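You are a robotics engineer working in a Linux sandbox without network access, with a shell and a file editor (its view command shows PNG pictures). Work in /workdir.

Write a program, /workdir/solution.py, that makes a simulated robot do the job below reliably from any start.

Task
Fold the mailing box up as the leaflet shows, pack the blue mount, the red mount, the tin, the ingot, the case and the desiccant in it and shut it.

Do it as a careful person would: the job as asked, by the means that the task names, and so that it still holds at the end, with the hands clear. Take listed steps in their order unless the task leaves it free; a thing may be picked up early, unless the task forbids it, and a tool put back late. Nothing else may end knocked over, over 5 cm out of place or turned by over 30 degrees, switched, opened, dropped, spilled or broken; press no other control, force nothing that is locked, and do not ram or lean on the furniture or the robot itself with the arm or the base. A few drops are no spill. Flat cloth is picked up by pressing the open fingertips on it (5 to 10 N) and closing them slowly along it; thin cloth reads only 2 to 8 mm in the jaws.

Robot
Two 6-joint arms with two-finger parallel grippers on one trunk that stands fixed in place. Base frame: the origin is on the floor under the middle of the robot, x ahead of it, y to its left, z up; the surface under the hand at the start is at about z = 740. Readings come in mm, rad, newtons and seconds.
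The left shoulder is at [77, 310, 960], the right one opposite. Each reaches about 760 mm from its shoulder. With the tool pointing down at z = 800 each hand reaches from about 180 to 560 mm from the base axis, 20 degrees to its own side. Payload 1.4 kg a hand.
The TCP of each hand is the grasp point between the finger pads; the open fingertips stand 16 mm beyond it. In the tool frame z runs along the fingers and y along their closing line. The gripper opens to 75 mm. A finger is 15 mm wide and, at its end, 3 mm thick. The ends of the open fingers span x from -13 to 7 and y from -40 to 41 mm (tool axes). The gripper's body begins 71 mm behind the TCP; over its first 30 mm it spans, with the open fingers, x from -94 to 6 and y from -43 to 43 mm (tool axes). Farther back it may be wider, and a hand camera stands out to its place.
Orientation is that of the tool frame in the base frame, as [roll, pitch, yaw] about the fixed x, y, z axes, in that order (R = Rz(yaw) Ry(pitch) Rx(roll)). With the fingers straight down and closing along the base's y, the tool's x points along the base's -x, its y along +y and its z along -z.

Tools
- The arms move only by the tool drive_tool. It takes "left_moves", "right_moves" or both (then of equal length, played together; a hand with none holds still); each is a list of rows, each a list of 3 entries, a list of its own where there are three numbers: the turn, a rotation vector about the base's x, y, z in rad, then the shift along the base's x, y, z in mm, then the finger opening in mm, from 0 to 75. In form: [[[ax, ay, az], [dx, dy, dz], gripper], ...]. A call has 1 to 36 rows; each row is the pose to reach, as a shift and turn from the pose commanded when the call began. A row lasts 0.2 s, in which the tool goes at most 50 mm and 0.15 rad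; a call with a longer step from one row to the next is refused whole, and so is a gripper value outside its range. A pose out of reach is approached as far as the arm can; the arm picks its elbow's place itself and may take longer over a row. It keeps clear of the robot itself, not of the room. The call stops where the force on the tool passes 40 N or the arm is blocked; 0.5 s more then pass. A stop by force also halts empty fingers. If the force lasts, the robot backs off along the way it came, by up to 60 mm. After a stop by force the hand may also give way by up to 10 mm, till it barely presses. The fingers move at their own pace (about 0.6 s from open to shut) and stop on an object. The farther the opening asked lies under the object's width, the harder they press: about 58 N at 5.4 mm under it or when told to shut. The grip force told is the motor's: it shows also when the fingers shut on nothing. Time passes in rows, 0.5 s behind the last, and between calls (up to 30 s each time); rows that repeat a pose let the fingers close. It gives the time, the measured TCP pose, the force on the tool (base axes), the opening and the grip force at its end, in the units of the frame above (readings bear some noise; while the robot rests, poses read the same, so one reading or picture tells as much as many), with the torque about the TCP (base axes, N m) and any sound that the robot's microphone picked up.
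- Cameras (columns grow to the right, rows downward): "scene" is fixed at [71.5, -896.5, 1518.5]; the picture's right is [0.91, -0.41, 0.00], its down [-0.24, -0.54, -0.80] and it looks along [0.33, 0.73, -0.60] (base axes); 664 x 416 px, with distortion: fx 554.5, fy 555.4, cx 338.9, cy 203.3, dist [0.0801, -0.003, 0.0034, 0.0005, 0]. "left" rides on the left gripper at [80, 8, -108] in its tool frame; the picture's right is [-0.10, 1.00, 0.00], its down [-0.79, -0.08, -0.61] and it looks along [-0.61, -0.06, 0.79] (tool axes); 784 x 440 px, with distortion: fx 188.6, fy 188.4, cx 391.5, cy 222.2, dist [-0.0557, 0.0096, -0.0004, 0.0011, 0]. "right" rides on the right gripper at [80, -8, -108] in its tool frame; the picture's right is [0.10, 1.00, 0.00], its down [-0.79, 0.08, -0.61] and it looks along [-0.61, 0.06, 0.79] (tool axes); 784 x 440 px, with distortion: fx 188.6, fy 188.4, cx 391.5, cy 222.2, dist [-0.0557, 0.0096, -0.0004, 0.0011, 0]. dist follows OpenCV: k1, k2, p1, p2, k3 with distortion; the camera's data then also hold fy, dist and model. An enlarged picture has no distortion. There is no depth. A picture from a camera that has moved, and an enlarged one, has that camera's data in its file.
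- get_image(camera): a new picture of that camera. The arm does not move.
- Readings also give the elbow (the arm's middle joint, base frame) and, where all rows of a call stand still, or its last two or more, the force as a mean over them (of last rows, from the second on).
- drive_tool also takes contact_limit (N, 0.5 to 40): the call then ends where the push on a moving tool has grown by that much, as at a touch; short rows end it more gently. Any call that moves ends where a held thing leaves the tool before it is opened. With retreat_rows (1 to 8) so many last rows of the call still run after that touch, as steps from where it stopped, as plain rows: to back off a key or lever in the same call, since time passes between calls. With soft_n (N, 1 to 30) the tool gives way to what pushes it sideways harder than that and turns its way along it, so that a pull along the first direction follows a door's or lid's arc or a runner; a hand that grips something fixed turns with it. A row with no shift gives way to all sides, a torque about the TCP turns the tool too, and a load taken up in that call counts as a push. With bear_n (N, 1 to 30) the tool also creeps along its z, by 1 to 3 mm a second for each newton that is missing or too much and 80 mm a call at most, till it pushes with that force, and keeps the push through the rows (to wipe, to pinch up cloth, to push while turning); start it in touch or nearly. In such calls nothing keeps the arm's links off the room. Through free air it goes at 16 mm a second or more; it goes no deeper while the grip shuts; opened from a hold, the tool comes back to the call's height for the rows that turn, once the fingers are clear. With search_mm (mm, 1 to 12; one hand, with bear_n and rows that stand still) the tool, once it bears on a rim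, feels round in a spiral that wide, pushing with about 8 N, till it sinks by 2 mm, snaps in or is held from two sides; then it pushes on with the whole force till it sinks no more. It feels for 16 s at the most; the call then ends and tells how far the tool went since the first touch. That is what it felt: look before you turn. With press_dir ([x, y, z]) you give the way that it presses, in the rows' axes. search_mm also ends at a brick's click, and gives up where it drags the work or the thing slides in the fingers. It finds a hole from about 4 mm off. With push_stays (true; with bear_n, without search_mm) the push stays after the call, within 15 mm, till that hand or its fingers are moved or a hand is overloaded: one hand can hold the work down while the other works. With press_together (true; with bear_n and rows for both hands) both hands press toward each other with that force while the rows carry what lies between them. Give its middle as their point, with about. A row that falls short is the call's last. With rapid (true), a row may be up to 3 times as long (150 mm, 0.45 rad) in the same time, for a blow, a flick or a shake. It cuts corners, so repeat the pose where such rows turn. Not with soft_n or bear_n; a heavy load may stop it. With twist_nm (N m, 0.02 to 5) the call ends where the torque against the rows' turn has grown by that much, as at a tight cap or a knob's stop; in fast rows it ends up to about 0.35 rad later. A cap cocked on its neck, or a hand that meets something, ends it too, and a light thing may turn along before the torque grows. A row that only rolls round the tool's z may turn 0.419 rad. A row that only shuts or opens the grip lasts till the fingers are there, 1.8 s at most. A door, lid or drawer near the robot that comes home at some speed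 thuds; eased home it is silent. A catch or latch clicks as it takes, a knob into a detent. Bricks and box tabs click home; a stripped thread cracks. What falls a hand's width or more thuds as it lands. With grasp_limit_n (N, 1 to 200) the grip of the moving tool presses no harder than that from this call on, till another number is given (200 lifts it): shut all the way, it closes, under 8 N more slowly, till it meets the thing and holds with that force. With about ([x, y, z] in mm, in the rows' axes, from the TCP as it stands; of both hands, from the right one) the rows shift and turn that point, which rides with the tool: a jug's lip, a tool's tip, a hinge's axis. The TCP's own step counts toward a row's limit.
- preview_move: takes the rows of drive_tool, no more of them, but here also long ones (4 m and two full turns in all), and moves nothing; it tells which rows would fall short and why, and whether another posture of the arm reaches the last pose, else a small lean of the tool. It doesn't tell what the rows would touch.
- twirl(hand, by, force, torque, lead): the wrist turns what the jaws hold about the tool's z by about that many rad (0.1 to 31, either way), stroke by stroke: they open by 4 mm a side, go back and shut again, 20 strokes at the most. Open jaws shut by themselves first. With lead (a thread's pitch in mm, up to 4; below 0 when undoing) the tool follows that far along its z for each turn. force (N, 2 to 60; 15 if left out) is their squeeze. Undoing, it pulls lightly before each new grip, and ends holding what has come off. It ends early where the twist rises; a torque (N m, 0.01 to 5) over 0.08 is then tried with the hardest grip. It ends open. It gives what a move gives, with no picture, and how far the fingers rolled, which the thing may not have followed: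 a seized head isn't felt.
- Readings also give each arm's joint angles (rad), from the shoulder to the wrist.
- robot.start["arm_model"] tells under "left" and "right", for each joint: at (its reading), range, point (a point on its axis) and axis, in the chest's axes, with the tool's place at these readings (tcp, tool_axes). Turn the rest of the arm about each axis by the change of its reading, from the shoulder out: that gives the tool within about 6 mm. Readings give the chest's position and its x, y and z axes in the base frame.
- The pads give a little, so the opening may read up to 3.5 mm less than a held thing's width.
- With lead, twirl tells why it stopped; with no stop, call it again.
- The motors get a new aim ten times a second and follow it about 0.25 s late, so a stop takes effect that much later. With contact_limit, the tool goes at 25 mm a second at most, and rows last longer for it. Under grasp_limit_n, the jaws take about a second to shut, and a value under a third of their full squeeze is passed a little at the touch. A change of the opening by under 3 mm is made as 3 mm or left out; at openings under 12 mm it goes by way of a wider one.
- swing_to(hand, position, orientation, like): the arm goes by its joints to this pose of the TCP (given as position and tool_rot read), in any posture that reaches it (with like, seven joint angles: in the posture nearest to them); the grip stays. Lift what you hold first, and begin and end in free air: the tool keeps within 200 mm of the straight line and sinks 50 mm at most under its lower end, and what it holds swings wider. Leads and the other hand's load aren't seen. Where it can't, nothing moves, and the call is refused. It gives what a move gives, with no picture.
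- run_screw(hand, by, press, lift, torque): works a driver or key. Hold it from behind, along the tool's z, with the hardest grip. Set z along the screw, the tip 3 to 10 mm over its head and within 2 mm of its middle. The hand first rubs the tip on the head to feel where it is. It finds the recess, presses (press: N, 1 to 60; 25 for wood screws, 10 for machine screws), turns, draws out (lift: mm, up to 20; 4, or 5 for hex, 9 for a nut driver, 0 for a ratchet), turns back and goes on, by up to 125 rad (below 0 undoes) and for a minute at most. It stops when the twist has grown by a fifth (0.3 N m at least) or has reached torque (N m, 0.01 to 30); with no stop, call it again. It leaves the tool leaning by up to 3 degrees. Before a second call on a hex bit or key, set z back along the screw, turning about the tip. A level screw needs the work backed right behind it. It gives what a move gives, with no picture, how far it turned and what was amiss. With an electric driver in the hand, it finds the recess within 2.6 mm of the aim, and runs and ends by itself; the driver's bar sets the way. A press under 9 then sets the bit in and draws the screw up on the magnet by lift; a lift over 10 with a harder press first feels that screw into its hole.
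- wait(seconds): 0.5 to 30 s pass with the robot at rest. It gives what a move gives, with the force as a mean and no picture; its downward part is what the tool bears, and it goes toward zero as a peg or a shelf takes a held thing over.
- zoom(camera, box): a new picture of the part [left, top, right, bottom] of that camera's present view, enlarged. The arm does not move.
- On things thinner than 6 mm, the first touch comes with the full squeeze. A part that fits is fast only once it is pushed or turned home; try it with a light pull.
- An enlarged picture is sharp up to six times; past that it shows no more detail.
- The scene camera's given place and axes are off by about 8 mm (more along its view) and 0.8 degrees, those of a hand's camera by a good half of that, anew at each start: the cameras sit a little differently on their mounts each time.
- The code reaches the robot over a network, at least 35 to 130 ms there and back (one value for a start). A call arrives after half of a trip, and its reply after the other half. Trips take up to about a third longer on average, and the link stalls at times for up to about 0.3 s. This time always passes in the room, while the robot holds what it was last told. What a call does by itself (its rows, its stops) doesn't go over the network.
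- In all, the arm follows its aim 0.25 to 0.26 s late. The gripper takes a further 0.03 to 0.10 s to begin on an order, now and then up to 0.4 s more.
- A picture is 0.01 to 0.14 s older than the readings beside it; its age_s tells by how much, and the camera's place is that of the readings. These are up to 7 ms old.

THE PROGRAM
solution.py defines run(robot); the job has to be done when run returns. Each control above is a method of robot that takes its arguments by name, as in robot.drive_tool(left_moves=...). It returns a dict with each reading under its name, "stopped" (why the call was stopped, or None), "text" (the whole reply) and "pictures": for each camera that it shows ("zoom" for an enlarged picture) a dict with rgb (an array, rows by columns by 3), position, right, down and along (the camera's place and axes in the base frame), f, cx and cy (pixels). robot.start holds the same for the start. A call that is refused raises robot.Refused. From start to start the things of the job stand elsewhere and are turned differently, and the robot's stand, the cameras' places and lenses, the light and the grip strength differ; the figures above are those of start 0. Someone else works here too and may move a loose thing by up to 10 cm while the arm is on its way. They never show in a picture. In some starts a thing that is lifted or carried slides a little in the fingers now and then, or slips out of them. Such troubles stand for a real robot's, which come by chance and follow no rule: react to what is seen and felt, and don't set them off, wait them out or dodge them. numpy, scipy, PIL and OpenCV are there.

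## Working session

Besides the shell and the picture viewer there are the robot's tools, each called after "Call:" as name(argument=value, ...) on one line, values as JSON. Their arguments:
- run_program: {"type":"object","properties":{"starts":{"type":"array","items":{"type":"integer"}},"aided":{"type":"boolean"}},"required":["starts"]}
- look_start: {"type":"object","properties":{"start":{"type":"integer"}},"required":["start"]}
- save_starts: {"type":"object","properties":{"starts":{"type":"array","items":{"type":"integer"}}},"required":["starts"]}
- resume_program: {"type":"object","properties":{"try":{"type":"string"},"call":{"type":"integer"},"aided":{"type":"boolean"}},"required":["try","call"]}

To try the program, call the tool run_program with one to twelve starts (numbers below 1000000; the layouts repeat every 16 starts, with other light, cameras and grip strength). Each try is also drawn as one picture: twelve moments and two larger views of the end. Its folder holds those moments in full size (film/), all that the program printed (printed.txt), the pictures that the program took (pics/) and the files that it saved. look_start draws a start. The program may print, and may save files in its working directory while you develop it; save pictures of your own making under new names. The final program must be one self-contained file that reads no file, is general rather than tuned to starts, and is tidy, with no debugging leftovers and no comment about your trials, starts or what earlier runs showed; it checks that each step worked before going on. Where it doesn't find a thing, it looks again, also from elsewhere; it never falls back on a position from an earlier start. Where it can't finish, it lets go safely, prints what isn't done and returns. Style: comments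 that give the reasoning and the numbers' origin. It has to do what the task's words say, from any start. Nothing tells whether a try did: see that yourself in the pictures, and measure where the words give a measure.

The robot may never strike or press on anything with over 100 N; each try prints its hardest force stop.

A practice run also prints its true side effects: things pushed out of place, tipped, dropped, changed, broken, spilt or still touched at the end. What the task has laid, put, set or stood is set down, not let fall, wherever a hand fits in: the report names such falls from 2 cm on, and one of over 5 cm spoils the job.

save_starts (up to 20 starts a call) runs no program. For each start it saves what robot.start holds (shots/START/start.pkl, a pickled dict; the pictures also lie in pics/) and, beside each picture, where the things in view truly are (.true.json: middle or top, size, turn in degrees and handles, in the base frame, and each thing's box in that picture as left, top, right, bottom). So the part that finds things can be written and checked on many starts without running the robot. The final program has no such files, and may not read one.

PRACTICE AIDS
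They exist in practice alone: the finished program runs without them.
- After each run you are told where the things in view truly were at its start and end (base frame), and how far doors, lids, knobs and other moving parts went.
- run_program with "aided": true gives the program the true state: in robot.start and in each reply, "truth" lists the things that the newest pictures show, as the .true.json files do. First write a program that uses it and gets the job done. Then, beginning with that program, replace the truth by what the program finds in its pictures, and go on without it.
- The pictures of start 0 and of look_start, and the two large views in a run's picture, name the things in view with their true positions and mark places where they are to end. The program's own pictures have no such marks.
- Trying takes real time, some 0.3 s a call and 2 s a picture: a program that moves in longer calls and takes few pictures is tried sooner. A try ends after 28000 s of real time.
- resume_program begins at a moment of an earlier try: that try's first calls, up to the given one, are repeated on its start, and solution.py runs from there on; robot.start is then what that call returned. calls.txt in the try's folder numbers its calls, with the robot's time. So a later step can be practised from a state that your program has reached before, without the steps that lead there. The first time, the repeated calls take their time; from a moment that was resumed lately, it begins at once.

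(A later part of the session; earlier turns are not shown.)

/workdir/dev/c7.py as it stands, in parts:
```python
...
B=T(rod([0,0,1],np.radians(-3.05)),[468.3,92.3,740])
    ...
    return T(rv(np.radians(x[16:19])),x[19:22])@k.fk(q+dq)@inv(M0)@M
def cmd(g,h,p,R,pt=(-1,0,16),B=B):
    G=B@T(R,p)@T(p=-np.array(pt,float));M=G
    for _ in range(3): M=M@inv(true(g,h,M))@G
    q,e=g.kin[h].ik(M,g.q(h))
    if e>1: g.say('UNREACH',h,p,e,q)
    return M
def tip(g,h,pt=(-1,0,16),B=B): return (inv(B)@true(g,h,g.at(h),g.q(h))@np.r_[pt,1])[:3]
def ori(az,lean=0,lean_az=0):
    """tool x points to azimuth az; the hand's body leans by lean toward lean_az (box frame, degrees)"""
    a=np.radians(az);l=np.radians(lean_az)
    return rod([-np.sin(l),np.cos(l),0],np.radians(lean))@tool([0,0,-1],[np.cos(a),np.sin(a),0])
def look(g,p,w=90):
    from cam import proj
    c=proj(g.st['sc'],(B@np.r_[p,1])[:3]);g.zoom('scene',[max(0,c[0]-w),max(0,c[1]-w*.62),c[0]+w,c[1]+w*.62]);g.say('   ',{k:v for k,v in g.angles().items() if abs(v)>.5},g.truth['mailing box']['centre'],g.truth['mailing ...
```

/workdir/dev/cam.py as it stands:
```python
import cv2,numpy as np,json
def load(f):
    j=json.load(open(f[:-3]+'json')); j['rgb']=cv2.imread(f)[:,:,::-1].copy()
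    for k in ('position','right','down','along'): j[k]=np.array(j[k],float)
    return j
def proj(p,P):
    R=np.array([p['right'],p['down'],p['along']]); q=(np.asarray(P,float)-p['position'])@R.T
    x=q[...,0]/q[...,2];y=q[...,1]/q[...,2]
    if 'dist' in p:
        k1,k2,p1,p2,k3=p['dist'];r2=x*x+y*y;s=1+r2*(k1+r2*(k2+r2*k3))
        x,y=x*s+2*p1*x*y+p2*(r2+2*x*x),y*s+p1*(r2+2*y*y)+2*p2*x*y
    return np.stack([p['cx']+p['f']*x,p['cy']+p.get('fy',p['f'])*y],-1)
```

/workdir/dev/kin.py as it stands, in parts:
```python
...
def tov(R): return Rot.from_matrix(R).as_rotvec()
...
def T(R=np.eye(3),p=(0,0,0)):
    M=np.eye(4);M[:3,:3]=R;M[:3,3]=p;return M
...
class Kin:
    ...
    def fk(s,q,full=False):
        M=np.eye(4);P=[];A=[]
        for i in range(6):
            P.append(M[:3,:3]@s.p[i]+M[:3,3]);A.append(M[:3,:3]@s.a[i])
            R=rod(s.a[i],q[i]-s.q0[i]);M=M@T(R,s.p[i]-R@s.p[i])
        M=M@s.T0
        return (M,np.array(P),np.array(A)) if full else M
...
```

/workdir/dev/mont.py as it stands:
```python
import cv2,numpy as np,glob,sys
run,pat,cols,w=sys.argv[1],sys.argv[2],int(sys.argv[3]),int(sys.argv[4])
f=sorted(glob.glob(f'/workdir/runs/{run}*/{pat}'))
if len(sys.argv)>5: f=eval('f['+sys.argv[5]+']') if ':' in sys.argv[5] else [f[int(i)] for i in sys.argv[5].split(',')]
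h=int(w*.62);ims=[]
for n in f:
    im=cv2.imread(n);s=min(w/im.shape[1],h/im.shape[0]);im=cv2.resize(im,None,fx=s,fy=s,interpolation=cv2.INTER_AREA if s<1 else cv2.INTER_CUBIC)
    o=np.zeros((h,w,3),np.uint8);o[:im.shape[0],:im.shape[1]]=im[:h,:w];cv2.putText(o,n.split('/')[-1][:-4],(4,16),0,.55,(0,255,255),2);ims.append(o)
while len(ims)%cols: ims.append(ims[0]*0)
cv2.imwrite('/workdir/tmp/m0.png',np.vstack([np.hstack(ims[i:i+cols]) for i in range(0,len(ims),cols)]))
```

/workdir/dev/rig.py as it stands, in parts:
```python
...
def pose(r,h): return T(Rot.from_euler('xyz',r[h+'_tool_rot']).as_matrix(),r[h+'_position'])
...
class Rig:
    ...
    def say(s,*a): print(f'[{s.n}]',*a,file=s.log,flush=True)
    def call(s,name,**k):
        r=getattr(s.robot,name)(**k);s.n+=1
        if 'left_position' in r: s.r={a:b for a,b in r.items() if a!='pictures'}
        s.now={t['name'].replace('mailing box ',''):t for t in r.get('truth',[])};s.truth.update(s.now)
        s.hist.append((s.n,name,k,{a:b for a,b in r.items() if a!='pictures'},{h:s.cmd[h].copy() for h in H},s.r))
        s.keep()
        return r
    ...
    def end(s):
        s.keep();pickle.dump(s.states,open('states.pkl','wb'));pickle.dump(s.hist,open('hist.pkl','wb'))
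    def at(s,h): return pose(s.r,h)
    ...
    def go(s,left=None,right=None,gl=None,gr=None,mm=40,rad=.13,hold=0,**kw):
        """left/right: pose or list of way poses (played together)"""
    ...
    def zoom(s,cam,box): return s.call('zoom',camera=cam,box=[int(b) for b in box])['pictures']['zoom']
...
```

Call:
run_program(starts=[7], aided=true)

```text
start 7: the program ran to its end; ended at 21 s after 20 calls; force stops 0; side effects: rt box is still touched; picture: runs/008_start7/film.png
truly, at the start (base frame, mm): mailing box middle [468.0, 92.0, 741.0], turned -3.0 degrees; blue mount middle [373.0, -186.0, 749.0], turned -61.0 degrees; mailing box inside top [468.0, 94.0, 743.0], turned -3.0 degrees; red mount middle [502.0, -272.0, 749.0], turned -158.0 degrees; tin middle [481.0, -377.0, 750.0], turned 49.0 degrees; ingot middle [696.0, -197.0, 748.0], turned -62.0 degrees; case middle [607.0, -236.0, 749.0], turned 175.0 degrees; desiccant middle [401.0, -302.0, 751.0], turned 25.0 degrees; mailing box left front ear middle [342.0, -14.0, 741.0], turned to -0.0 degrees (shut 90.0, open 0.0); mailing box left side middle [348.0, 99.0, 741.0], turned to 0.0 degrees (shut 90.0, open 0.0); mailing box left back ear middle [354.0, 209.0, 741.0], turned to 0.0 degrees (shut 90.0, open 0.0); mailing box front wall middle [463.0, -18.0, 741.0], turned to -0.0 degrees (shut 90.0, open 0.0); mailing box wall top middle [461.0, -45.0, 741.0], turned to -0.0 degrees (shut 90.0, open 0.0); mailing box inner wall middle [460.0, -72.0, 741.0], turned to 0.0 degrees (shut 90.0, open 0.0); mailing box back wall middle [474.0, 203.0, 741.0], turned to -0.0 degrees (shut 90.0, open 0.0); mailing box left lid wing middle [369.0, 317.0, 741.0], turned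 to 0.0 degrees (shut 90.0, open 0.0)
truly, at the end (base frame, mm): mailing box middle [472.0, 96.0, 741.0], turned -3.0 degrees; blue mount middle [373.0, -186.0, 749.0], turned -61.0 degrees; mailing box inside top [472.0, 98.0, 743.0], turned -3.0 degrees; red mount middle [502.0, -272.0, 749.0], turned -158.0 degrees; tin middle [481.0, -377.0, 750.0], turned 49.0 degrees; ingot middle [696.0, -197.0, 748.0], turned -62.0 degrees; desiccant middle [401.0, -302.0, 751.0], turned 25.0 degrees; mailing box right front ear middle [587.0, -23.0, 742.0], turned to 0.0 degrees (shut 90.0, open 0.0); mailing box left back ear middle [358.0, 212.0, 742.0], turned to 0.0 degrees (shut 90.0, open 0.0); mailing box left side middle [352.0, 102.0, 742.0], turned to 0.1 degrees (shut 90.0, open 0.0); mailing box front wall middle [466.0, -15.0, 742.0], turned to 0.0 degrees (shut 90.0, open 0.0); mailing box right side middle [593.0, 89.0, 742.0], turned to 0.0 degrees (shut 90.0, open 0.0); mailing box wall top middle [465.0, -42.0, 742.0], turned to -0.0 degrees (shut 90.0, open 0.0); mailing box inner wall middle [463.0, -69.0, 742.0], turned to -0.0 degrees (shut 90.0, open 0.0); mailing box back wall middle [478.0, 207.0, 742.0], turned to -0.0 degrees (shut 90.0, open 0.0); mailing box left lid wing middle [374.0, 321.0, 742.0], turned to 0.0 degrees (shut 90.0, open 0.0)
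truly, parts that move: mailing box left front ear turns from 90 (shut) to 0 (open) degrees: -0 at the start, -0 to -0 on the way, 0 at the end; mailing box left side turns from 90 (shut) to 0 (open) degrees: 0 at the start, 0 to 0.1 on the way, 0.1 at the end; mailing box left back ear turns from 90 (shut) to 0 (open) degrees: 0 at the start, 0 to 0 on the way, 0 at the end; mailing box front wall turns from 90 (shut) to 0 (open) degrees: -0 at the start, -0 to -0 on the way, 0 at the end; mailing box wall top turns from 90 (shut) to 0 (open) degrees: -0 at the start, -0 to -0 on the way, -0 at the end; mailing box inner wall turns from 90 (shut) to 0 (open) degrees: 0 at the start, 0 to 0 on the way, -0 at the end; mailing box back wall turns from 90 (shut) to 0 (open) degrees: -0 at the start, -0 to -0 on the way, -0 at the end; mailing box left lid wing turns from 90 (shut) to 0 (open) degrees: 0 at the start, 0 to 0 on the way, 0 at the end
```

```bash
cd /workdir; cat runs/008*/log.txt; python3 dev/mont.py 008 'pics/*zoom.png' 3 500 0,1,3,4,5,6
```

```text
[1] go l at[314.8 192.2 904. ] err[-1.4 -1.3 -1.6] [0.  0.2 0.2] F[4.5, -3.4, 1.0] o75.0 
[2] go r at[531.1  19.  790.4] err[ 0.7 -1.7  2.3] [ 0.1 -0.  -0.4] F[-12.9, -6.7, 2.0] o0.0 
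[3] go r at[531.7  21.9 762.2] err[1.4 0.9 4.3] [ 0.2 -0.1 -0.2] F[-2.2, -1.3, 1.9] o0.0 
[3] [ 71.4 -64.    4.3]
[4] go r at[532.2  22.9 761.9] err[ 4.1  3.2 14.1] [ 0.5 -0.5 -0.1] F[5.9, 4.0, 4.9] o0.0 
[4] [ 71.9 -62.9   4. ]
[5] go r at[534.   25.  761.1] err[ 8.2  6.6 23.3] [ 1.3 -1.4 -0. ] F[6.0, 2.2, 6.4] o0.0 
[5] [ 73.8 -60.6   3.3]
[6] go l at[351.2 162.5 778.9] err[-1.9 -1.  -0.1] [-0.7 -0.1  0.3] F[-0.4, 2.7, 2.5] o75.0 
[7] go l at[353.  161.9 760.4] err[ 0.1 -1.4  1.6] [-0.5  0.   0.2] F[0.0, -0.2, 4.0] o75.0 
[7] [-154.8   68.3    1.5]
[8] go l at[353.1 162.2 760.3] err[ 0.2 -1.1  5.5] [-0.5  0.   0.2] F[-1.6, 1.1, 6.0] o75.0 
[8] [-154.8   68.6    1.4]
[9]     {} [471.0, 95.0, 741.0] -3.0
[11] go l at[354.9 162.6 759. ] err[-12.9   0.2   3.3] [-0.   2.6  0.3] F[-7.2, 0.5, 4.2] o75.0 
[11] [-153.7   69.1    1.4]
[12]     {} [471.0, 95.0, 741.0] -3.0
[13] go l at[355.5 162.7 757.9] err[-20.3   0.8   2.3] [0.2 4.2 0.3] F[-6.6, -0.5, 6.3] o75.0 
[13] [-153.5   69.3    1. ]
[14]     {} [471.0, 95.0, 741.0] -3.0
[15] go l at[365.8 164.6 760.4] err[-10.4   2.6  -4. ] [-0.1  2.7  0.4] F[-0.5, -0.4, 0.2] o75.0 
[15] [-143.    71.7    2.9]
[16]     {} [471.0, 95.0, 741.0] -3.0
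[17] go l at[375.2 160.4 769.3] err[-3.7 -1.5 -4.2] [-0.9  1.1  0. ] F[-0.4, 0.1, -1.7] o75.0 
[17] [-132.9   68.    11. ]
[18]     {} [472.0, 96.0, 741.0] -3.0
[19] go l at[382.6 158.9 781. ] err[-3.5 -2.7 -4.4] [-0.8  0.8  0. ] F[-0.3, -0.8, -2.0] o75.0 
[19] [-125.5   66.8   22.6]
[20]     {} [472.0, 96.0, 741.0] -3.0
```

View /workdir/tmp/m0.png

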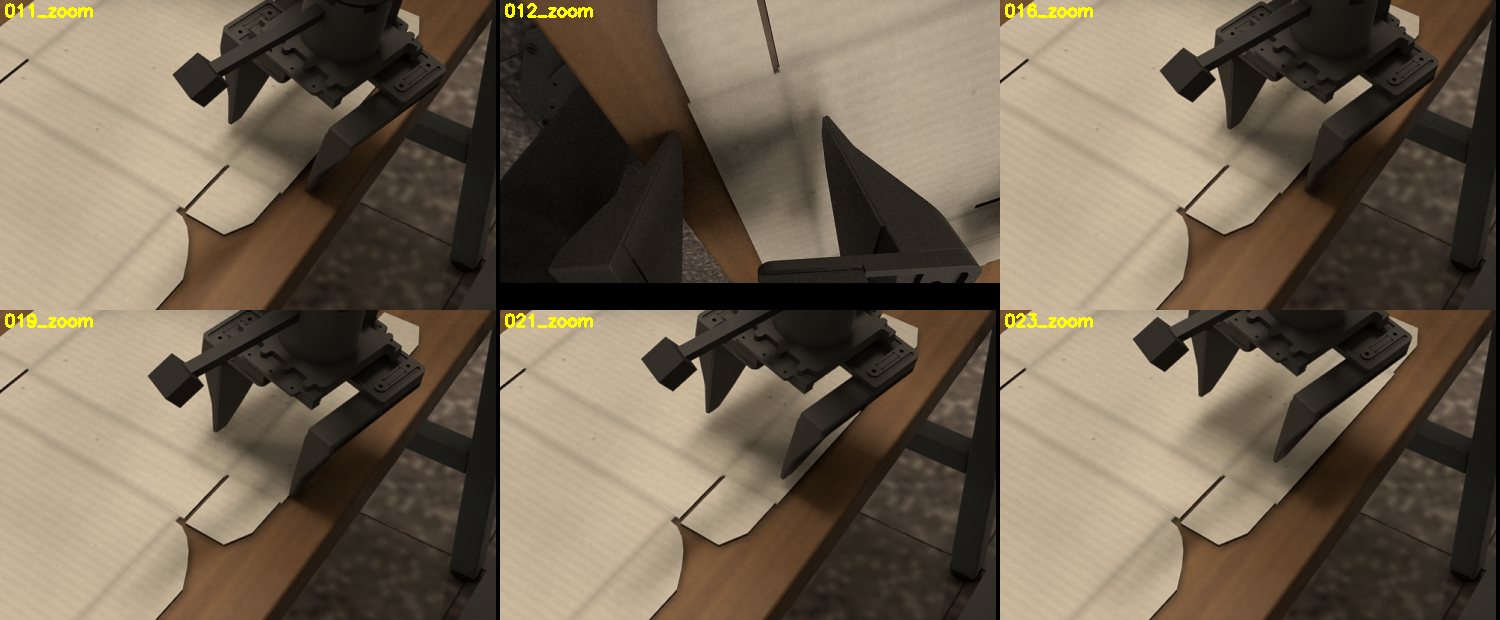

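```bash
cd /workdir; cat > tmp/stiff.py <<'E'
import sys,glob,pickle;sys.path.insert(0,'dev')
from rig import *
np.set_printoptions(precision=2,suppress=True)
s=pickle.load(open('shots/7/start.pkl','rb'))
for run,h in (('008','right'),('008','left'),('005','left')):
    k=Kin(s['arm_model'][h]);print(run,h)
    for n,name,kw,r,cmd,rr in pickle.load(open(glob.glob(f'runs/{run}*/hist.pkl')[0],'rb')):
        if name!='drive_tool': continue
        if run=='005' and h+'_moves' not in kw or n>30: continue
        q=np.array(r[h+'_joint angles'])[J];M,P,A=k.fk(q,True);Jm=np.vstack([np.cross(A,M[:3,3]-P).T/1000,A.T])
        Mr=pose(r,h);e=np.r_[(cmd[h][:3,3]-Mr[:3,3])/1000,tov(cmd[h][:3,:3]@Mr[:3,:3].T)]
        dq=np.linalg.solve(Jm,e);tau=-Jm.T@np.r_[r[h+'_contact_force'],r[h+'_torque']]
        print(n,'dq(mrad)',np.round(dq*1000),'tau',tau)
E
python3 tmp/stiff.py
```

```text
008 right
1 dq(mrad) [ 1. -0.  0. -0. -0. -1.] tau [-0.   -0.   -0.03 -0.02 -0.02  0.  ]
2 dq(mrad) [ 3.  7. -6.  1. -0. -4.] tau [-0.81 -1.5  -3.9  -3.29  0.27 -0.18]
3 dq(mrad) [ 1.  4.  8. -8.  1. -3.] tau [-0.08  0.5  -0.26 -0.47  0.06 -0.03]
4 dq(mrad) [ -0.  12.  32. -32.   1.  -4.] tau [ 0.02  3.92  3.63  1.83  0.04 -0.06]
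5 dq(mrad) [ -0.  24.  38. -29.   6.  -5.] tau [ 0.95  4.65  3.91  1.81 -0.18 -0.03]
6 dq(mrad) [  0.  24.  39. -30.   8.  -4.] tau [ 0.64  4.58  3.74  1.65 -0.08 -0.08]
7 dq(mrad) [  0.  24.  39. -29.   8.  -5.] tau [ 0.39  4.98  3.89  1.66 -0.05 -0.06]
8 dq(mrad) [  0.  24.  39. -29.   7.  -6.] tau [ 0.15  4.97  4.12  1.87  0.03 -0.07]
11 dq(mrad) [ -0.  26.  35. -25.   7.  -6.] tau [ 0.44  3.74  3.09  1.39 -0.1   0.01]
13 dq(mrad) [ -0.  25.  36. -25.   7.  -6.] tau [ 0.45  4.7   3.63  1.51  0.01 -0.06]
15 dq(mrad) [ -0.  25.  36. -25.   7.  -6.] tau [ 0.84  4.58  3.56  1.48 -0.12 -0.  ]
17 dq(mrad) [ -0.  25.  37. -23.   7.  -7.] tau [ 0.23  4.56  3.63  1.57 -0.01 -0.03]
19 dq(mrad) [ -0.  25.  37. -23.   7.  -7.] tau [ 0.57  4.91  3.79  1.58 -0.05 -0.02]
008 left
1 dq(mrad) [-5. -3. -3.  3.  2. -9.] tau [-0.29  0.5   1.9   1.23  0.11  0.09]
2 dq(mrad) [ -5.  -3.  -3.   2.   3. -10.] tau [-0.02  0.05  0.28  0.19  0.02 -0.03]
3 dq(mrad) [ -5.  -3.  -4.   2.   3. -10.] tau [-0.02  0.17  0.88  0.62  0.03  0.02]
4 dq(mrad) [ -5.  -3.  -4.   2.   3. -10.] tau [-0.11  0.2   0.71  0.43  0.04  0.06]
5 dq(mrad) [ -5.  -3.  -4.   2.   3. -10.] tau [-0.1   0.07  0.83  0.66  0.05  0.05]
6 dq(mrad) [ -1.   8. -12.  11.   8.  -7.] tau [ 0.71  0.25 -0.48 -0.58 -0.43 -0.  ]
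7 dq(mrad) [ 1.  6.  0. -2.  8. -3.] tau [-0.07  1.09  0.61 -0.06 -0.14  0.04]
8 dq(mrad) [  2.  19.   2. -16.   8.  -2.] tau [ 0.08  1.24  0.03 -0.57 -0.13 -0.03]
11 dq(mrad) [ -9.  18.  -4. -52.  25. -15.] tau [-0.76 -0.03 -2.02 -1.53  0.38 -0.38]
13 dq(mrad) [-13.  17.  -8. -72.  36. -20.] tau [-0.97  0.75 -1.3  -1.38  0.39 -0.35]
15 dq(mrad) [  3.  -6.  -3. -30.  27.  -5.] tau [-0.11 -0.11 -0.18 -0.18  0.2  -0.1 ]
17 dq(mrad) [ 2. -7. -5.  4. 23. -1.] tau [-0.01 -0.62 -0.48 -0.1   0.24 -0.05]
19 dq(mrad) [-3. -7. -6.  8. 19. -5.] tau [-0.31 -0.6  -0.3   0.04  0.38 -0.02]
005 left
2 dq(mrad) [ -1.  10. -11.  -4.  -5.  -6.] tau [-0.17  0.15 -0.5  -0.6   0.05 -0.01]
5 dq(mrad) [  1. -11.   6.  -4.   1.   4.] tau [-0.4  -1.13 -2.07 -1.2   0.08  0.14]
8 dq(mrad) [-5. -7.  4. -4. -1.  4.] tau [-0.06 -1.09 -0.71  0.02 -0.15  0.08]
11 dq(mrad) [ 5. -8.  1. -1.  3. -1.] tau [ 0.21 -0.46 -0.33 -0.06 -0.09  0.01]
14 dq(mrad) [ 3. -4. -1. -2.  1. -6.] tau [-0.3  -0.56  0.77  0.89  0.04  0.21]
17 dq(mrad) [ -2.  25. -44.  28.  -4.   5.] tau [ 0.16  1.    1.47  1.04 -0.13  0.07]
20 dq(mrad) [-0. -5. -0.  4.  1. -0.] tau [-0.22 -0.32  0.38  0.39  0.09 -0.05]
23 dq(mrad) [-2.  5.  5. -5. -2. -3.] tau [ 0.1   0.49  0.66  0.34 -0.05  0.06]
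26 dq(mrad) [-3.  3. -2.  4. -4. -7.] tau [-1.47 -0.9  -3.13 -2.27  0.23 -0.18]
29 dq(mrad) [ 1.  8. -6. 12.  3.  8.] tau [-0.42  0.27  1.38  1.06  0.11 -0.02]
```

```bash
cd /workdir; python3 - <<'E'
s=open('dev/c7.py').read()
s=s.replace("def cmd(g,h,p,R,pt=(-1,0,16),B=B):","KP=np.array([80,80,80,10,10,10.])\ndef jac(k,q,pt):\n    M,P,A=k.fk(q,True);return np.cross(A,(M@np.r_[pt,1])[:3]-P).T/1000\ndef cmd(g,h,p,R,pt=(-1,0,16),F=None):")
s=s.replace("    return M\ndef tip","    if F is not None:\n        k=g.kin[h];M=k.fk(q+jac(k,q,pt).T@(B[:3,:3]@F)/KP)@inv(k.fk(q))@M\n    return M\ndef force(g,h,pt=(-1,0,16)):\n    k=g.kin[h];Jv=jac(k,g.q(h),pt);d=((g.cmd[h]-g.at(h))@np.r_[pt,1])[:3]/1000\n    return B[:3,:3].T@np.linalg.solve(Jv@np.diag(1/KP)@Jv.T,d)\ndef rep(g,h,pt=(-1,0,16)): g.say('    tip',tip(g,h,pt),'F',force(g,h,pt))\ndef tip")
open('dev/c7.py','w').write(s)
E
cat > dev/exp.py <<'E'
from c7 import *
from cam import proj
def run(robot):
    g=Rig(robot)
    try: main(g,robot)
    finally: g.end()
def main(g,robot):
    sc=g.st['sc']={k:v for k,v in robot.start['pictures']['scene'].items() if k!='rgb'}
    g.go(left=cmd(g,'left',[-160,90,150],ori(100)))
    Rr=ori(-150,30,-125)
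    g.go(right=cmd(g,'right',[70,-65,30],Rr),gr=0)
    for f in (1,10):
        g.go(right=cmd(g,'right',[70,-65,3],Rr,F=[0,0,-f]),mm=10);rep(g,'right')
    Rl=ori(90,8,180); pt=(-1,-37.5,16)
    g.go(left=cmd(g,'left',[-150,60,20],Rl,pt),gl=75)
    for F in ([0,0,-1],[4,0,-1],[4,0,0]):
        g.go(left=cmd(g,'left',[-150 if F[0]==0 else -145,60,1],Rl,pt,F),mm=6);rep(g,'left',pt)
    look(g,[-120,70,20]);g.zoom('left',[242,120,542,300])
    for a in (10,20,35,50):
        a=np.radians(a);d=np.array([-np.cos(a),0,np.sin(a)])
        g.go(left=cmd(g,'left',[-96.5,60,1]+48*d,Rl,pt,-4*d),mm=4);rep(g,'left',pt);look(g,[-120,70,20])
E
```

```text
(no output)
```

Call:
run_program(starts=[7], aided=true)

```text
start 7: the program ran to its end; ended at 20 s after 18 calls; force stops 0; side effects: rt box is still touched; picture: runs/009_start7/film.png
truly, at the start (base frame, mm): mailing box middle [468.0, 92.0, 741.0], turned -3.0 degrees; blue mount middle [373.0, -186.0, 749.0], turned -61.0 degrees; mailing box inside top [468.0, 94.0, 743.0], turned -3.0 degrees; red mount middle [502.0, -272.0, 749.0], turned -158.0 degrees; tin middle [481.0, -377.0, 750.0], turned 49.0 degrees; ingot middle [696.0, -197.0, 748.0], turned -62.0 degrees; case middle [607.0, -236.0, 749.0], turned 175.0 degrees; desiccant middle [401.0, -302.0, 751.0], turned 25.0 degrees; mailing box left front ear middle [342.0, -14.0, 741.0], turned to -0.0 degrees (shut 90.0, open 0.0); mailing box left side middle [348.0, 99.0, 741.0], turned to 0.0 degrees (shut 90.0, open 0.0); mailing box left back ear middle [354.0, 209.0, 741.0], turned to 0.0 degrees (shut 90.0, open 0.0); mailing box front wall middle [463.0, -18.0, 741.0], turned to -0.0 degrees (shut 90.0, open 0.0);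 mailing box wall top middle [461.0, -45.0, 741.0], turned to -0.0 degrees (shut 90.0, open 0.0); mailing box inner wall middle [460.0, -72.0, 741.0], turned to 0.0 degrees (shut 90.0, open 0.0); mailing box back wall middle [474.0, 203.0, 741.0], turned to -0.0 degrees (shut 90.0, open 0.0); mailing box left lid wing middle [369.0, 317.0, 741.0], turned to 0.0 degrees (shut 90.0, open 0.0)
truly, at the end (base frame, mm): mailing box middle [470.0, 94.0, 742.0], turned -4.0 degrees; blue mount middle [373.0, -186.0, 749.0], turned -61.0 degrees; mailing box inside top [471.0, 96.0, 743.0], turned -4.0 degrees; red mount middle [502.0, -272.0, 749.0], turned -158.0 degrees; tin middle [481.0, -377.0, 750.0], turned 49.0 degrees; ingot middle [696.0, -197.0, 748.0], turned -62.0 degrees; desiccant middle [401.0, -302.0, 751.0], turned 25.0 degrees; mailing box right front ear middle [582.0, -27.0, 742.0], turned to 0.1 degrees (shut 90.0, open 0.0); mailing box front wall middle [462.0, -17.0, 742.0], turned to 0.1 degrees (shut 90.0, open 0.0); mailing box left side middle [350.0, 103.0, 742.0], turned to 1.0 degrees (shut 90.0, open 0.0); mailing box wall top middle [460.0, -44.0, 742.0], turned to -0.0 degrees (shut 90.0, open 0.0); mailing box left back ear middle [358.0, 213.0, 742.0], turned to 0.0 degrees (shut 90.0, open 0.0); mailing box right side middle [591.0, 85.0, 742.0], turned to 0.0 degrees (shut 90.0, open 0.0); mailing box inner wall middle [458.0, -71.0, 742.0], turned to -0.0 degrees (shut 90.0, open 0.0); mailing box back wall middle [478.0, 204.0, 742.0], turned to -0.1 degrees (shut 90.0, open 0.0); mailing box left front ear middle [342.0, -9.0, 742.0], turned to 0.0 degrees (shut 90.0, open 0.0)
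truly, parts that move: mailing box left front ear turns from 90 (shut) to 0 (open) degrees: -0 at the start, -0 to -0 on the way, 0 at the end; mailing box left side turns from 90 (shut) to 0 (open) degrees: 0 at the start, 0 to 2.6 on the way, 1 at the end; mailing box left back ear turns from 90 (shut) to 0 (open) degrees: 0 at the start, 0 to 0 on the way, 0 at the end; mailing box front wall turns from 90 (shut) to 0 (open) degrees: -0 at the start, -0 to 0.1 on the way, 0.1 at the end; mailing box wall top turns from 90 (shut) to 0 (open) degrees: -0 at the start, -0 to -0 on the way, -0 at the end; mailing box inner wall turns from 90 (shut) to 0 (open) degrees: 0 at the start, 0 to 0 on the way, -0 at the end; mailing box back wall turns from 90 (shut) to 0 (open) degrees: -0 at the start, -0.1 to -0 on the way, -0.1 at the end; mailing box left lid wing turns from 90 (shut) to 0 (open) degrees: 0 at the start, 0 to 0 on the way, 0 at the end
```

```bash
cd /workdir; cat runs/009*/log.txt; python3 dev/mont.py 009 'pics/*zoom.png' 3 500
```

```text
[1] go l at[314.7 193.  904.4] err[-1.5 -0.5 -1.2] [ 0.   0.3 -0.1] F[6.6, -5.8, 1.4] o75.0 
[2] go r at[529.5  20.  789.8] err[-0.9 -0.7  1.7] [ 0.  -0.1 -0.4] F[-8.6, -5.1, 1.1] o0.0 
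[3] go r at[528.4  18.7 762. ] err[1.8 0.6 6.9] [ 0.3 -0.4 -0.3] F[-5.9, -3.7, 2.3] o0.0 
[3]     tip [ 68.1 -67.5   4. ] F [ 0.7  0.8 -2. ]
[4] go r at[527.5  17.9 759.7] err[37.  27.  52.5] [ 6.3 -7.8 -0. ] F[2.5, 1.5, 10.6] o0.0 
[4]     tip [ 67.2 -68.4   1.7] F [-0.8 -0.6 -8.4]
[5] go l at[358.2 162.7 780.3] err[-0.7  2.9  1.9] [-0.5 -0.1  0.6] F[-6.1, 2.6, 0.7] o75.0 
[6] go l at[358.2 159.5 759.6] err[0.3 0.  1.8] [-0.2 -0.2  0. ] F[1.6, 0.6, 2.2] o75.0 
[6]     tip [-150.4   59.8    1.3] F [ 0.1  0.1 -1.3]
[7] go l at[367.2 160.4 761. ] err[-26.4  11.2  -6.2] [2.2 5.4 0.1] F[-2.4, 0.1, 0.1] o75.0 
[7]     tip [-141.2   61.6    2.2] F [ 3.4 -0.5 -0.2]
[8] go l at[367.2 160.3 761.1] err[-27.1  11.   -7.7] [2.1 5.6 0.1] F[-5.5, 2.4, 0.2] o75.0 
[8]     tip [-141.2   61.5    2.3] F [ 3.3 -0.5  0.7]
[9]     {} [469.0, 93.0, 741.0] -4.0
[11] go l at[368.  160.8 763.6] err[-26.4  11.2 -12.2] [2.2 5.4 0.1] F[3.0, -1.6, -6.0] o75.0 
[11]     tip [-140.5   62.1    4.9] F [ 2.7 -0.9  4.3]
[12]     {'left side': 2.6} [470.0, 94.0, 742.0] -4.0
[13] go l at[387.4 152.4 780.1] err[-7.2  2.3 -2.1] [0.5 1.6 0.2] F[0.4, -0.8, -0.2] o75.0 
[13]     tip [-119.7   54.1   19.9] F [ 1.   0.  -0.2]
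[14]     {'left side': 1.0} [470.0, 94.0, 742.0] -4.0
[15] go l at[394.6 152.  787.4] err[-1.3  0.8 -2.9] [-0.1  0.2  0. ] F[-0.9, -0.2, -0.8] o75.0 
[15]     tip [-112.5   54.    27.1] F [-0.2 -0.1  1.7]
[16]     {'left side': 1.0} [470.0, 94.0, 742.0] -4.0
[17] go l at[397.5 152.1 795.4] err[-0.9 -0.4 -0.8] [ 0.1 -0.1 -0. ] F[-1.2, 0.6, -0.9] o75.0 
[17]     tip [-109.9   54.3   35.5] F [0.1 0.1 0.4]
[18]     {'left side': 1.0} [470.0, 94.0, 742.0] -4.0
```

View /workdir/tmp/m0.png

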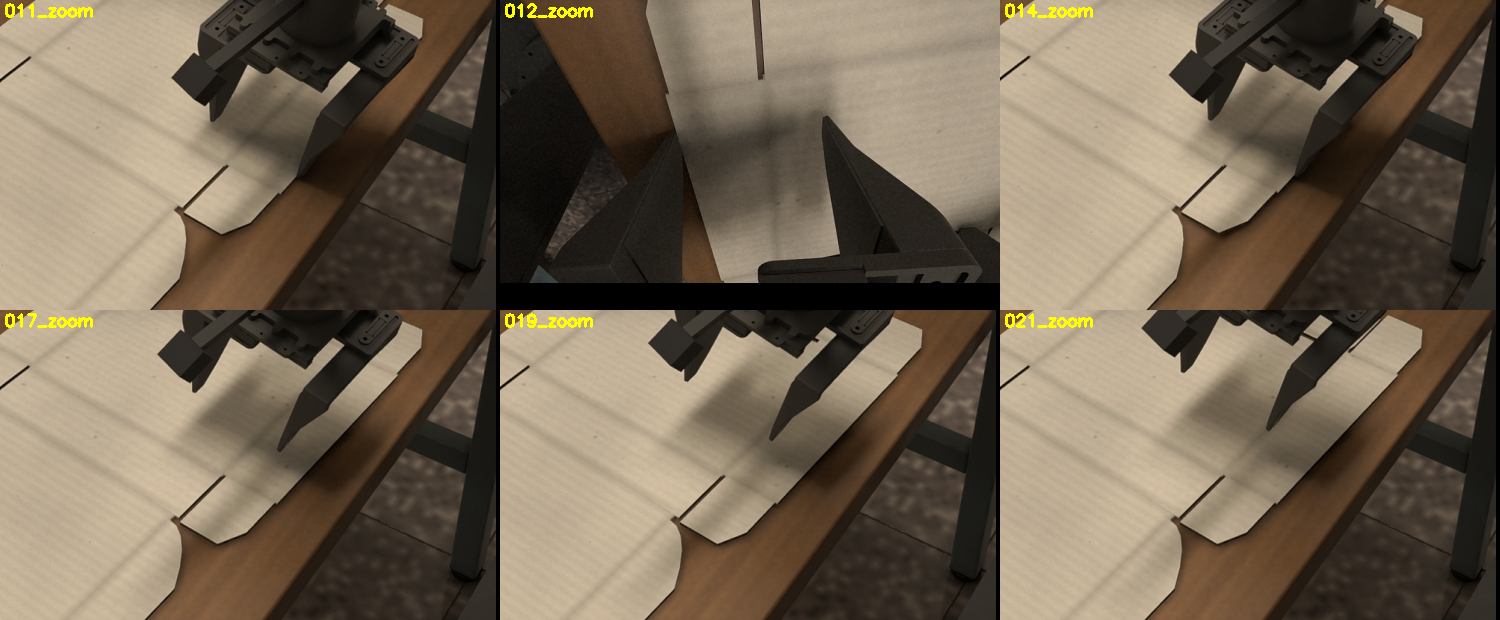

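```bash
cd /workdir; cat > dev/exp.py <<'E'
from c7 import *
from cam import proj
def run(robot):
    g=Rig(robot)
    try: main(g,robot)
    finally: g.end()
def main(g,robot):
    sc=g.st['sc']={k:v for k,v in robot.start['pictures']['scene'].items() if k!='rgb'}
    g.go(left=cmd(g,'left',[-120,50,100],ori(90)))
    v=30
    def P(d,phi,D,F=None,z=4): return cmd(g,'left',[-96.5+d,v,z],ori(90,phi,0),(-1,D/2,16),F)
    g.go(left=P(25,-2,75,z=20))
    g.go(left=P(25,-2,75,[0,0,-8]),mm=8);rep(g,'left',(-1,37.5,16));rep(g,'left',(-1,-37.5,16))
    look(g,[-120,v,20]);g.zoom('left',[242,120,542,300])
    for th,d in ((0,20),(5,18),(15,17),(30,16),(45,16),(60,16)):
        a=np.radians(th);D=np.hypot(d+48*np.cos(a),48*np.sin(a));phi=np.degrees(np.arctan2(48*np.sin(a),d+48*np.cos(a)))-2
        r=g.go(left=P(d,phi,D,[0,0,-8]),gl=D,mm=5,rad=.05);g.say(th,D,phi,r['left_grip_force']);rep(g,'left',(-1,D/2,16));look(g,[-110,v,30])
    g.go(left=P(d,phi,75,[0,0,-3]),gl=75);look(g,[-110,v,30])
    g.call('wait',seconds=10);look(g,[-110,v,30])
E
```

```text
(no output)
```

Call:
run_program(starts=[7], aided=true)

```text
start 7: the program ran to its end; ended at 27 s after 21 calls; force stops 0; side effects: rt box is still touched; picture: runs/010_start7/film.png
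truly, at the start (base frame, mm): mailing box middle [468.0, 92.0, 741.0], turned -3.0 degrees; blue mount middle [373.0, -186.0, 749.0], turned -61.0 degrees; mailing box inside top [468.0, 94.0, 743.0], turned -3.0 degrees; red mount middle [502.0, -272.0, 749.0], turned -158.0 degrees; tin middle [481.0, -377.0, 750.0], turned 49.0 degrees; ingot middle [696.0, -197.0, 748.0], turned -62.0 degrees; case middle [607.0, -236.0, 749.0], turned 175.0 degrees; desiccant middle [401.0, -302.0, 751.0], turned 25.0 degrees; mailing box left front ear middle [342.0, -14.0, 741.0], turned to -0.0 degrees (shut 90.0, open 0.0); mailing box left side middle [348.0, 99.0, 741.0], turned to 0.0 degrees (shut 90.0, open 0.0); mailing box left back ear middle [354.0, 209.0, 741.0], turned to 0.0 degrees (shut 90.0, open 0.0); mailing box front wall middle [463.0, -18.0, 741.0], turned to -0.0 degrees (shut 90.0, open 0.0); mailing box wall top middle [461.0, -45.0, 741.0], turned to -0.0 degrees (shut 90.0, open 0.0); mailing box inner wall middle [460.0, -72.0, 741.0], turned to 0.0 degrees (shut 90.0, open 0.0); mailing box back wall middle [474.0, 203.0, 741.0], turned to -0.0 degrees (shut 90.0, open 0.0); mailing box left lid wing middle [369.0, 317.0, 741.0], turned to 0.0 degrees (shut 90.0, open 0.0)
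truly, at the end (base frame, mm): mailing box middle [465.0, 92.0, 741.0], turned -3.0 degrees; blue mount middle [373.0, -186.0, 749.0], turned -61.0 degrees; mailing box inside top [465.0, 94.0, 743.0], turned -3.0 degrees; red mount middle [502.0, -272.0, 749.0], turned -158.0 degrees; tin middle [481.0, -377.0, 750.0], turned 49.0 degrees; ingot middle [696.0, -197.0, 748.0], turned -62.0 degrees; case middle [607.0, -236.0, 749.0], turned 175.0 degrees; desiccant middle [401.0, -302.0, 751.0], turned 25.0 degrees; mailing box left side middle [344.0, 99.0, 742.0], turned to 0.1 degrees (shut 90.0, open 0.0); mailing box left back ear middle [351.0, 209.0, 742.0], turned to 0.0 degrees (shut 90.0, open 0.0); mailing box back wall middle [471.0, 203.0, 742.0], turned to 0.0 degrees (shut 90.0, open 0.0); mailing box left front ear middle [339.0, -13.0, 742.0], turned to -0.0 degrees (shut 90.0, open 0.0); mailing box front wall middle [459.0, -18.0, 742.0], turned to 0.0 degrees (shut 90.0, open 0.0); mailing box left lid wing middle [366.0, 317.0, 742.0], turned to 0.0 degrees (shut 90.0, open 0.0); mailing box wall top middle [458.0, -46.0, 742.0], turned to -0.0 degrees (shut 90.0, open 0.0); mailing box lid middle [477.0, 308.0, 742.0], turned to -0.0 degrees (shut 90.0, open 0.0)
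truly, parts that move: mailing box left front ear turns from 90 (shut) to 0 (open) degrees: -0 at the start, -0 to -0 on the way, -0 at the end; mailing box left side turns from 90 (shut) to 0 (open) degrees: 0 at the start, 0 to 0.1 on the way, 0.1 at the end; mailing box left back ear turns from 90 (shut) to 0 (open) degrees: 0 at the start, 0 to 0 on the way, 0 at the end; mailing box front wall turns from 90 (shut) to 0 (open) degrees: -0 at the start, -0 to -0 on the way, 0 at the end; mailing box wall top turns from 90 (shut) to 0 (open) degrees: -0 at the start, -0 to -0 on the way, -0 at the end; mailing box inner wall turns from 90 (shut) to 0 (open) degrees: 0 at the start, 0 to 0 on the way, 0 at the end; mailing box back wall turns from 90 (shut) to 0 (open) degrees: -0 at the start, -0 to -0 on the way, 0 at the end; mailing box left lid wing turns from 90 (shut) to 0 (open) degrees: 0 at the start, 0 to 0 on the way, 0 at the end
```

```bash
cd /workdir; cat runs/010*/log.txt; python3 dev/mont.py 010 'pics/*zoom.png' 3 500 1:10
```

```text
[1] go l at[352.  150.8 855. ] err[-1.7 -0.3 -0.1] [-0.1  0.1  0.2] F[2.4, -2.6, 0.8] o75.0 
[2] go l at[362.3 129.6 775.7] err[-0.1 -0.1  2.4] [-0.4  0.1  0. ] F[0.7, 1.1, 4.3] o75.0 
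[3] go l at[353.6 132.  758.4] err[ 9.2 -0.9 16.8] [ 0.2 -2.2  0.1] F[-4.0, 3.0, 10.6] o74.8 
[3]     tip [-80.7  32.    3.5] F [ 1.2  0.2 -9.3]
[3]     tip [-155.7   31.8    3.6] F [-1.3  0.2 -9.4]
[4]     {} [468.0, 92.0, 741.0] -3.0
[6] go l at[355.4 131.3 758.4] err[11.7 -1.5 16.5] [ 0.1 -2.6  0.1] F[-1.6, 0.9, 8.8] o67.8 
[6] 0 68.0 -2.0 0.4
[6]     tip [-82.2  31.4   4. ] F [ 0.7  0.1 -8.8]
[7]     {} [467.0, 92.0, 741.0] -3.0
[8] go l at[357.4 132.2 759.9] err[10.7  0.7 15.2] [ 1.  -3.3 -0. ] F[-2.5, 1.0, 8.6] o64.8 
[8] 5 65.9501663250559 1.6369360961183146 0.0
[8]     tip [-81.8  32.5   3.7] F [ 0.2 -0.2 -8. ]
[9]     {} [467.0, 92.0, 741.0] -3.0
[10] go l at[359.7 131.9 765.2] err[ 4.8  3.  16.3] [ 1.3 -1.9  0.1] F[-3.3, 1.6, 8.3] o64.8 
[10] 15 64.5708211849885 9.092777576817209 0.1
[10]     tip [-82.2  32.3   3.9] F [ 0.2 -0.2 -8. ]
[11]     {} [467.0, 92.0, 741.0] -3.0
[12] go l at[365.8 130.9 772.4] err[-3.2  5.5 20.7] [2.  0.4 0.5] F[-5.5, 3.1, 7.8] o61.4 
[12] 30 62.37158824507275 20.63074021243005 0.0
[12]     tip [-81.3  31.6   3.9] F [ 0.  -0.2 -7.9]
[13]     {} [466.0, 92.0, 741.0] -3.0
[13] UNREACH left [-80.5, 30, 4] 7.80361363356494 [ 0.5  1.2  1.   1.5  1.3 -1.2]
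[14] go l at[372.  130.1 778.6] err[-10.1   6.4  27.9] [2.5 2.4 0.7] F[-6.1, 3.5, 7.3] o61.4 
[14] 45 60.383077231145954 32.20091950815378 0.1
[14]     tip [-81.3  31.1   4.1] F [-0.  -0.1 -7.9]
[15]     {} [466.0, 92.0, 741.0] -3.0
[15] UNREACH left [-80.5, 30, 4] 180.6272797236095 [ 0.5  1.3  0.6  1.5  1.3 -1.3]
[16] go l at[373.7 129.8 778.5] err[0. 0. 0.] [0. 0. 0.] F[1.3, -0.9, 8.2] o57.0  left SHORT: row 3 (row 3: joint 4 at its end (1 is at the shoulder); short by 3.0 mm and 0.087 rad)
[16] 60 57.68882040742383 44.10211375198602 0.1
[16]     tip [-81.5  31.    4. ] F [0. 0. 0.]
[17]     {} [465.0, 92.0, 741.0] -3.0
[17] UNREACH left [-80.5, 30, 4] 197.43143252323077 [ 0.5  1.3  0.6  1.5  1.3 -1.3]
[18] go l at[362.9 133.7 785.1] err[0. 0. 0.] [0. 0. 0.] F[0.0, -0.3, 1.5] o74.6  left SHORT: row 1 (row 1: joint 4 at its end (1 is at the shoulder); short by 28.0 mm and 0.087 rad)
[19]     {} [465.0, 92.0, 741.0] -3.0
[21]     {} [465.0, 92.0, 741.0] -3.0
```

View /workdir/tmp/m0.png

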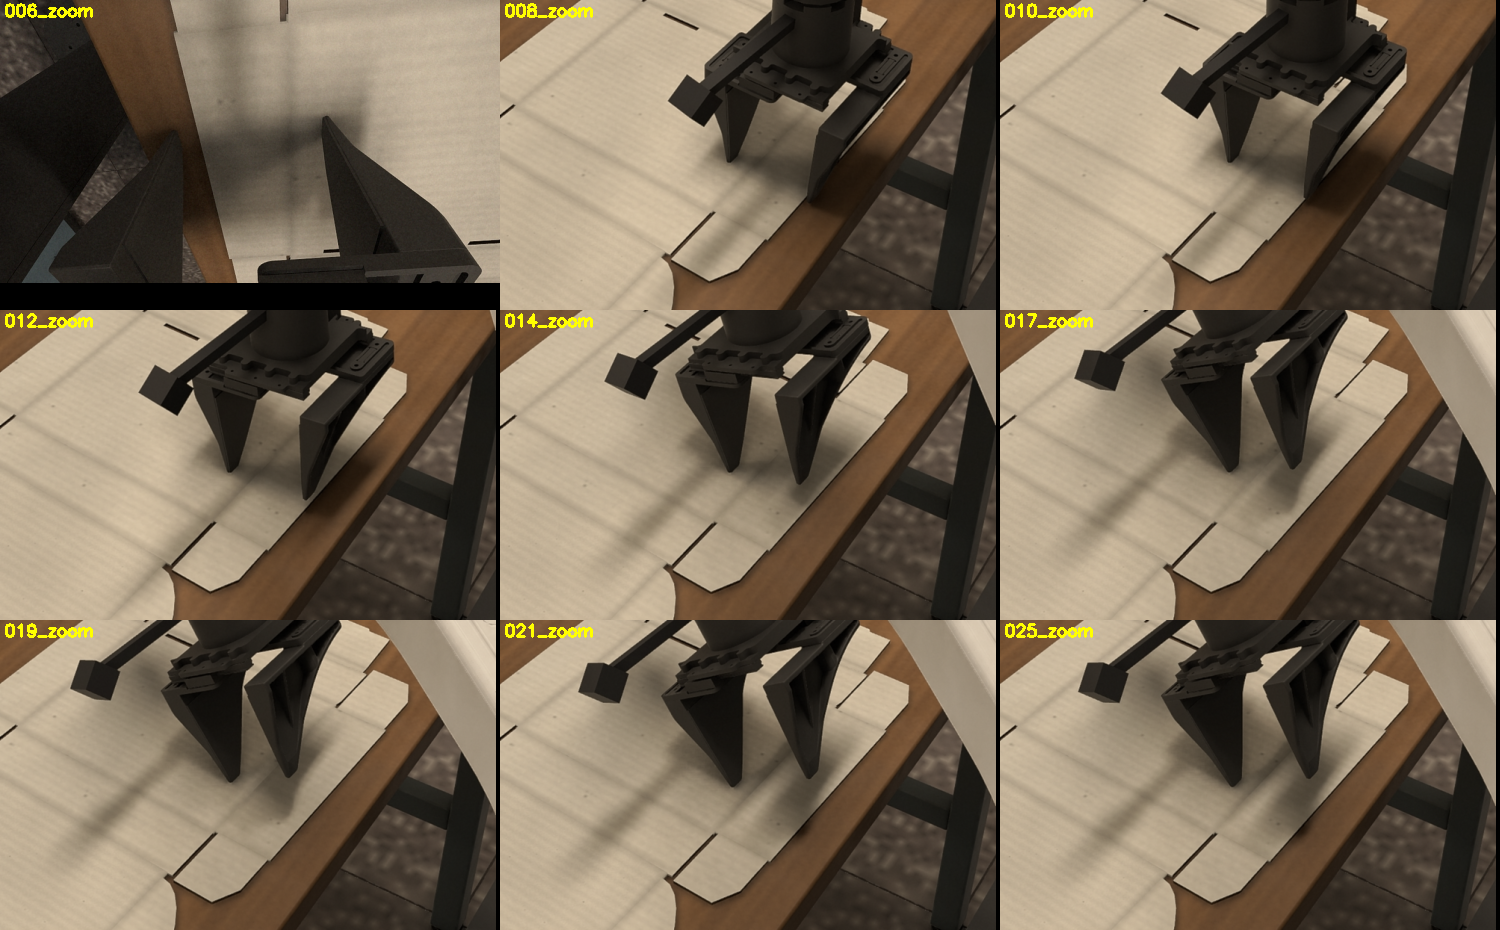

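```bash
cd /workdir; cat > dev/exp.py <<'E'
from c7 import *
from cam import proj
def run(robot):
    g=Rig(robot)
    try: main(g,robot)
    finally: g.end()
def main(g,robot):
    sc=g.st['sc']={k:v for k,v in robot.start['pictures']['scene'].items() if k!='rgb'}
    g.go(left=cmd(g,'left',[-120,50,100],ori(90)))
    v=30
    def P(d,phi,D,F=None,z=4): return cmd(g,'left',[-96.5+d,v,z],ori(90,phi,0),(-1,D/2,16),F)
    g.go(left=P(24,-4,75,z=20))
    g.go(left=P(24,-4,75,z=3),mm=8)
    g.go(left=P(24,-4,75,[0,0,-8]),mm=8);rep(g,'left',(-1,37.5,16));rep(g,'left',(-1,-37.5,16))
    look(g,[-120,v,20]);g.zoom('left',[242,120,542,300])
    for th,d in ((0,20),(3,17),(10,14),(20,11),(30,9),(40,7)):
        a=np.radians(th);D=np.hypot(d+48*np.cos(a),48*np.sin(a));phi=np.degrees(np.arctan2(48*np.sin(a),d+48*np.cos(a)))-4
        r=g.go(left=P(d,phi,D,[0,0,-8]),gl=D,mm=5,rad=.05);g.say(th,D,phi,r['left_grip_force']);rep(g,'left',(-1,D/2,16));look(g,[-110,v,30])
    g.go(left=P(d,phi,75,[0,0,-3]),gl=75);look(g,[-110,v,30])
    g.call('wait',seconds=10);look(g,[-110,v,30])
E
```

```text
(no output)
```

Call:
run_program(starts=[7], aided=true)

```text
start 7: the program ran to its end; ended at 26 s after 22 calls; force stops 0; side effects: rt box is still touched; picture: runs/011_start7/film.png
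truly, at the start (base frame, mm): mailing box middle [468.0, 92.0, 741.0], turned -3.0 degrees; blue mount middle [373.0, -186.0, 749.0], turned -61.0 degrees; mailing box inside top [468.0, 94.0, 743.0], turned -3.0 degrees; red mount middle [502.0, -272.0, 749.0], turned -158.0 degrees; tin middle [481.0, -377.0, 750.0], turned 49.0 degrees; ingot middle [696.0, -197.0, 748.0], turned -62.0 degrees; case middle [607.0, -236.0, 749.0], turned 175.0 degrees; desiccant middle [401.0, -302.0, 751.0], turned 25.0 degrees; mailing box left front ear middle [342.0, -14.0, 741.0], turned to -0.0 degrees (shut 90.0, open 0.0); mailing box left side middle [348.0, 99.0, 741.0], turned to 0.0 degrees (shut 90.0, open 0.0); mailing box left back ear middle [354.0, 209.0, 741.0], turned to 0.0 degrees (shut 90.0, open 0.0); mailing box front wall middle [463.0, -18.0, 741.0], turned to -0.0 degrees (shut 90.0, open 0.0); mailing box wall top middle [461.0, -45.0, 741.0], turned to -0.0 degrees (shut 90.0, open 0.0); mailing box inner wall middle [460.0, -72.0, 741.0], turned to 0.0 degrees (shut 90.0, open 0.0); mailing box back wall middle [474.0, 203.0, 741.0], turned to -0.0 degrees (shut 90.0, open 0.0); mailing box left lid wing middle [369.0, 317.0, 741.0], turned to 0.0 degrees (shut 90.0, open 0.0)
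truly, at the end (base frame, mm): mailing box middle [467.0, 93.0, 741.0], turned -3.0 degrees; blue mount middle [373.0, -186.0, 749.0], turned -61.0 degrees; mailing box inside top [467.0, 95.0, 743.0], turned -3.0 degrees; red mount middle [502.0, -272.0, 749.0], turned -158.0 degrees; tin middle [481.0, -377.0, 750.0], turned 49.0 degrees; ingot middle [696.0, -197.0, 748.0], turned -62.0 degrees; case middle [607.0, -236.0, 749.0], turned 175.0 degrees; desiccant middle [401.0, -302.0, 751.0], turned 25.0 degrees; mailing box left side middle [346.0, 100.0, 742.0], turned to 0.6 degrees (shut 90.0, open 0.0); mailing box left back ear middle [353.0, 210.0, 742.0], turned to 0.0 degrees (shut 90.0, open 0.0); mailing box back wall middle [473.0, 204.0, 741.0], turned to 0.0 degrees (shut 90.0, open 0.0); mailing box left front ear middle [340.0, -13.0, 742.0], turned to -0.0 degrees (shut 90.0, open 0.0); mailing box front wall middle [461.0, -18.0, 742.0], turned to 0.1 degrees (shut 90.0, open 0.0); mailing box left lid wing middle [368.0, 318.0, 741.0], turned to 0.0 degrees (shut 90.0, open 0.0); mailing box wall top middle [459.0, -45.0, 742.0], turned to -0.0 degrees (shut 90.0, open 0.0); mailing box lid middle [479.0, 309.0, 742.0], turned to -0.0 degrees (shut 90.0, open 0.0)
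truly, parts that move: mailing box left front ear turns from 90 (shut) to 0 (open) degrees: -0 at the start, -0 to -0 on the way, -0 at the end; mailing box left side turns from 90 (shut) to 0 (open) degrees: 0 at the start, 0 to 7.4 on the way, 0.6 at the end; mailing box left back ear turns from 90 (shut) to 0 (open) degrees: 0 at the start, 0 to 0 on the way, 0 at the end; mailing box front wall turns from 90 (shut) to 0 (open) degrees: -0 at the start, -0 to 0.1 on the way, 0.1 at the end; mailing box wall top turns from 90 (shut) to 0 (open) degrees: -0 at the start, -0 to -0 on the way, -0 at the end; mailing box inner wall turns from 90 (shut) to 0 (open) degrees: 0 at the start, 0 to 0 on the way, 0 at the end; mailing box back wall turns from 90 (shut) to 0 (open) degrees: -0 at the start, -0 to 0.1 on the way, 0 at the end; mailing box left lid wing turns from 90 (shut) to 0 (open) degrees: 0 at the start, 0 to 0 on the way, 0 at the end
```

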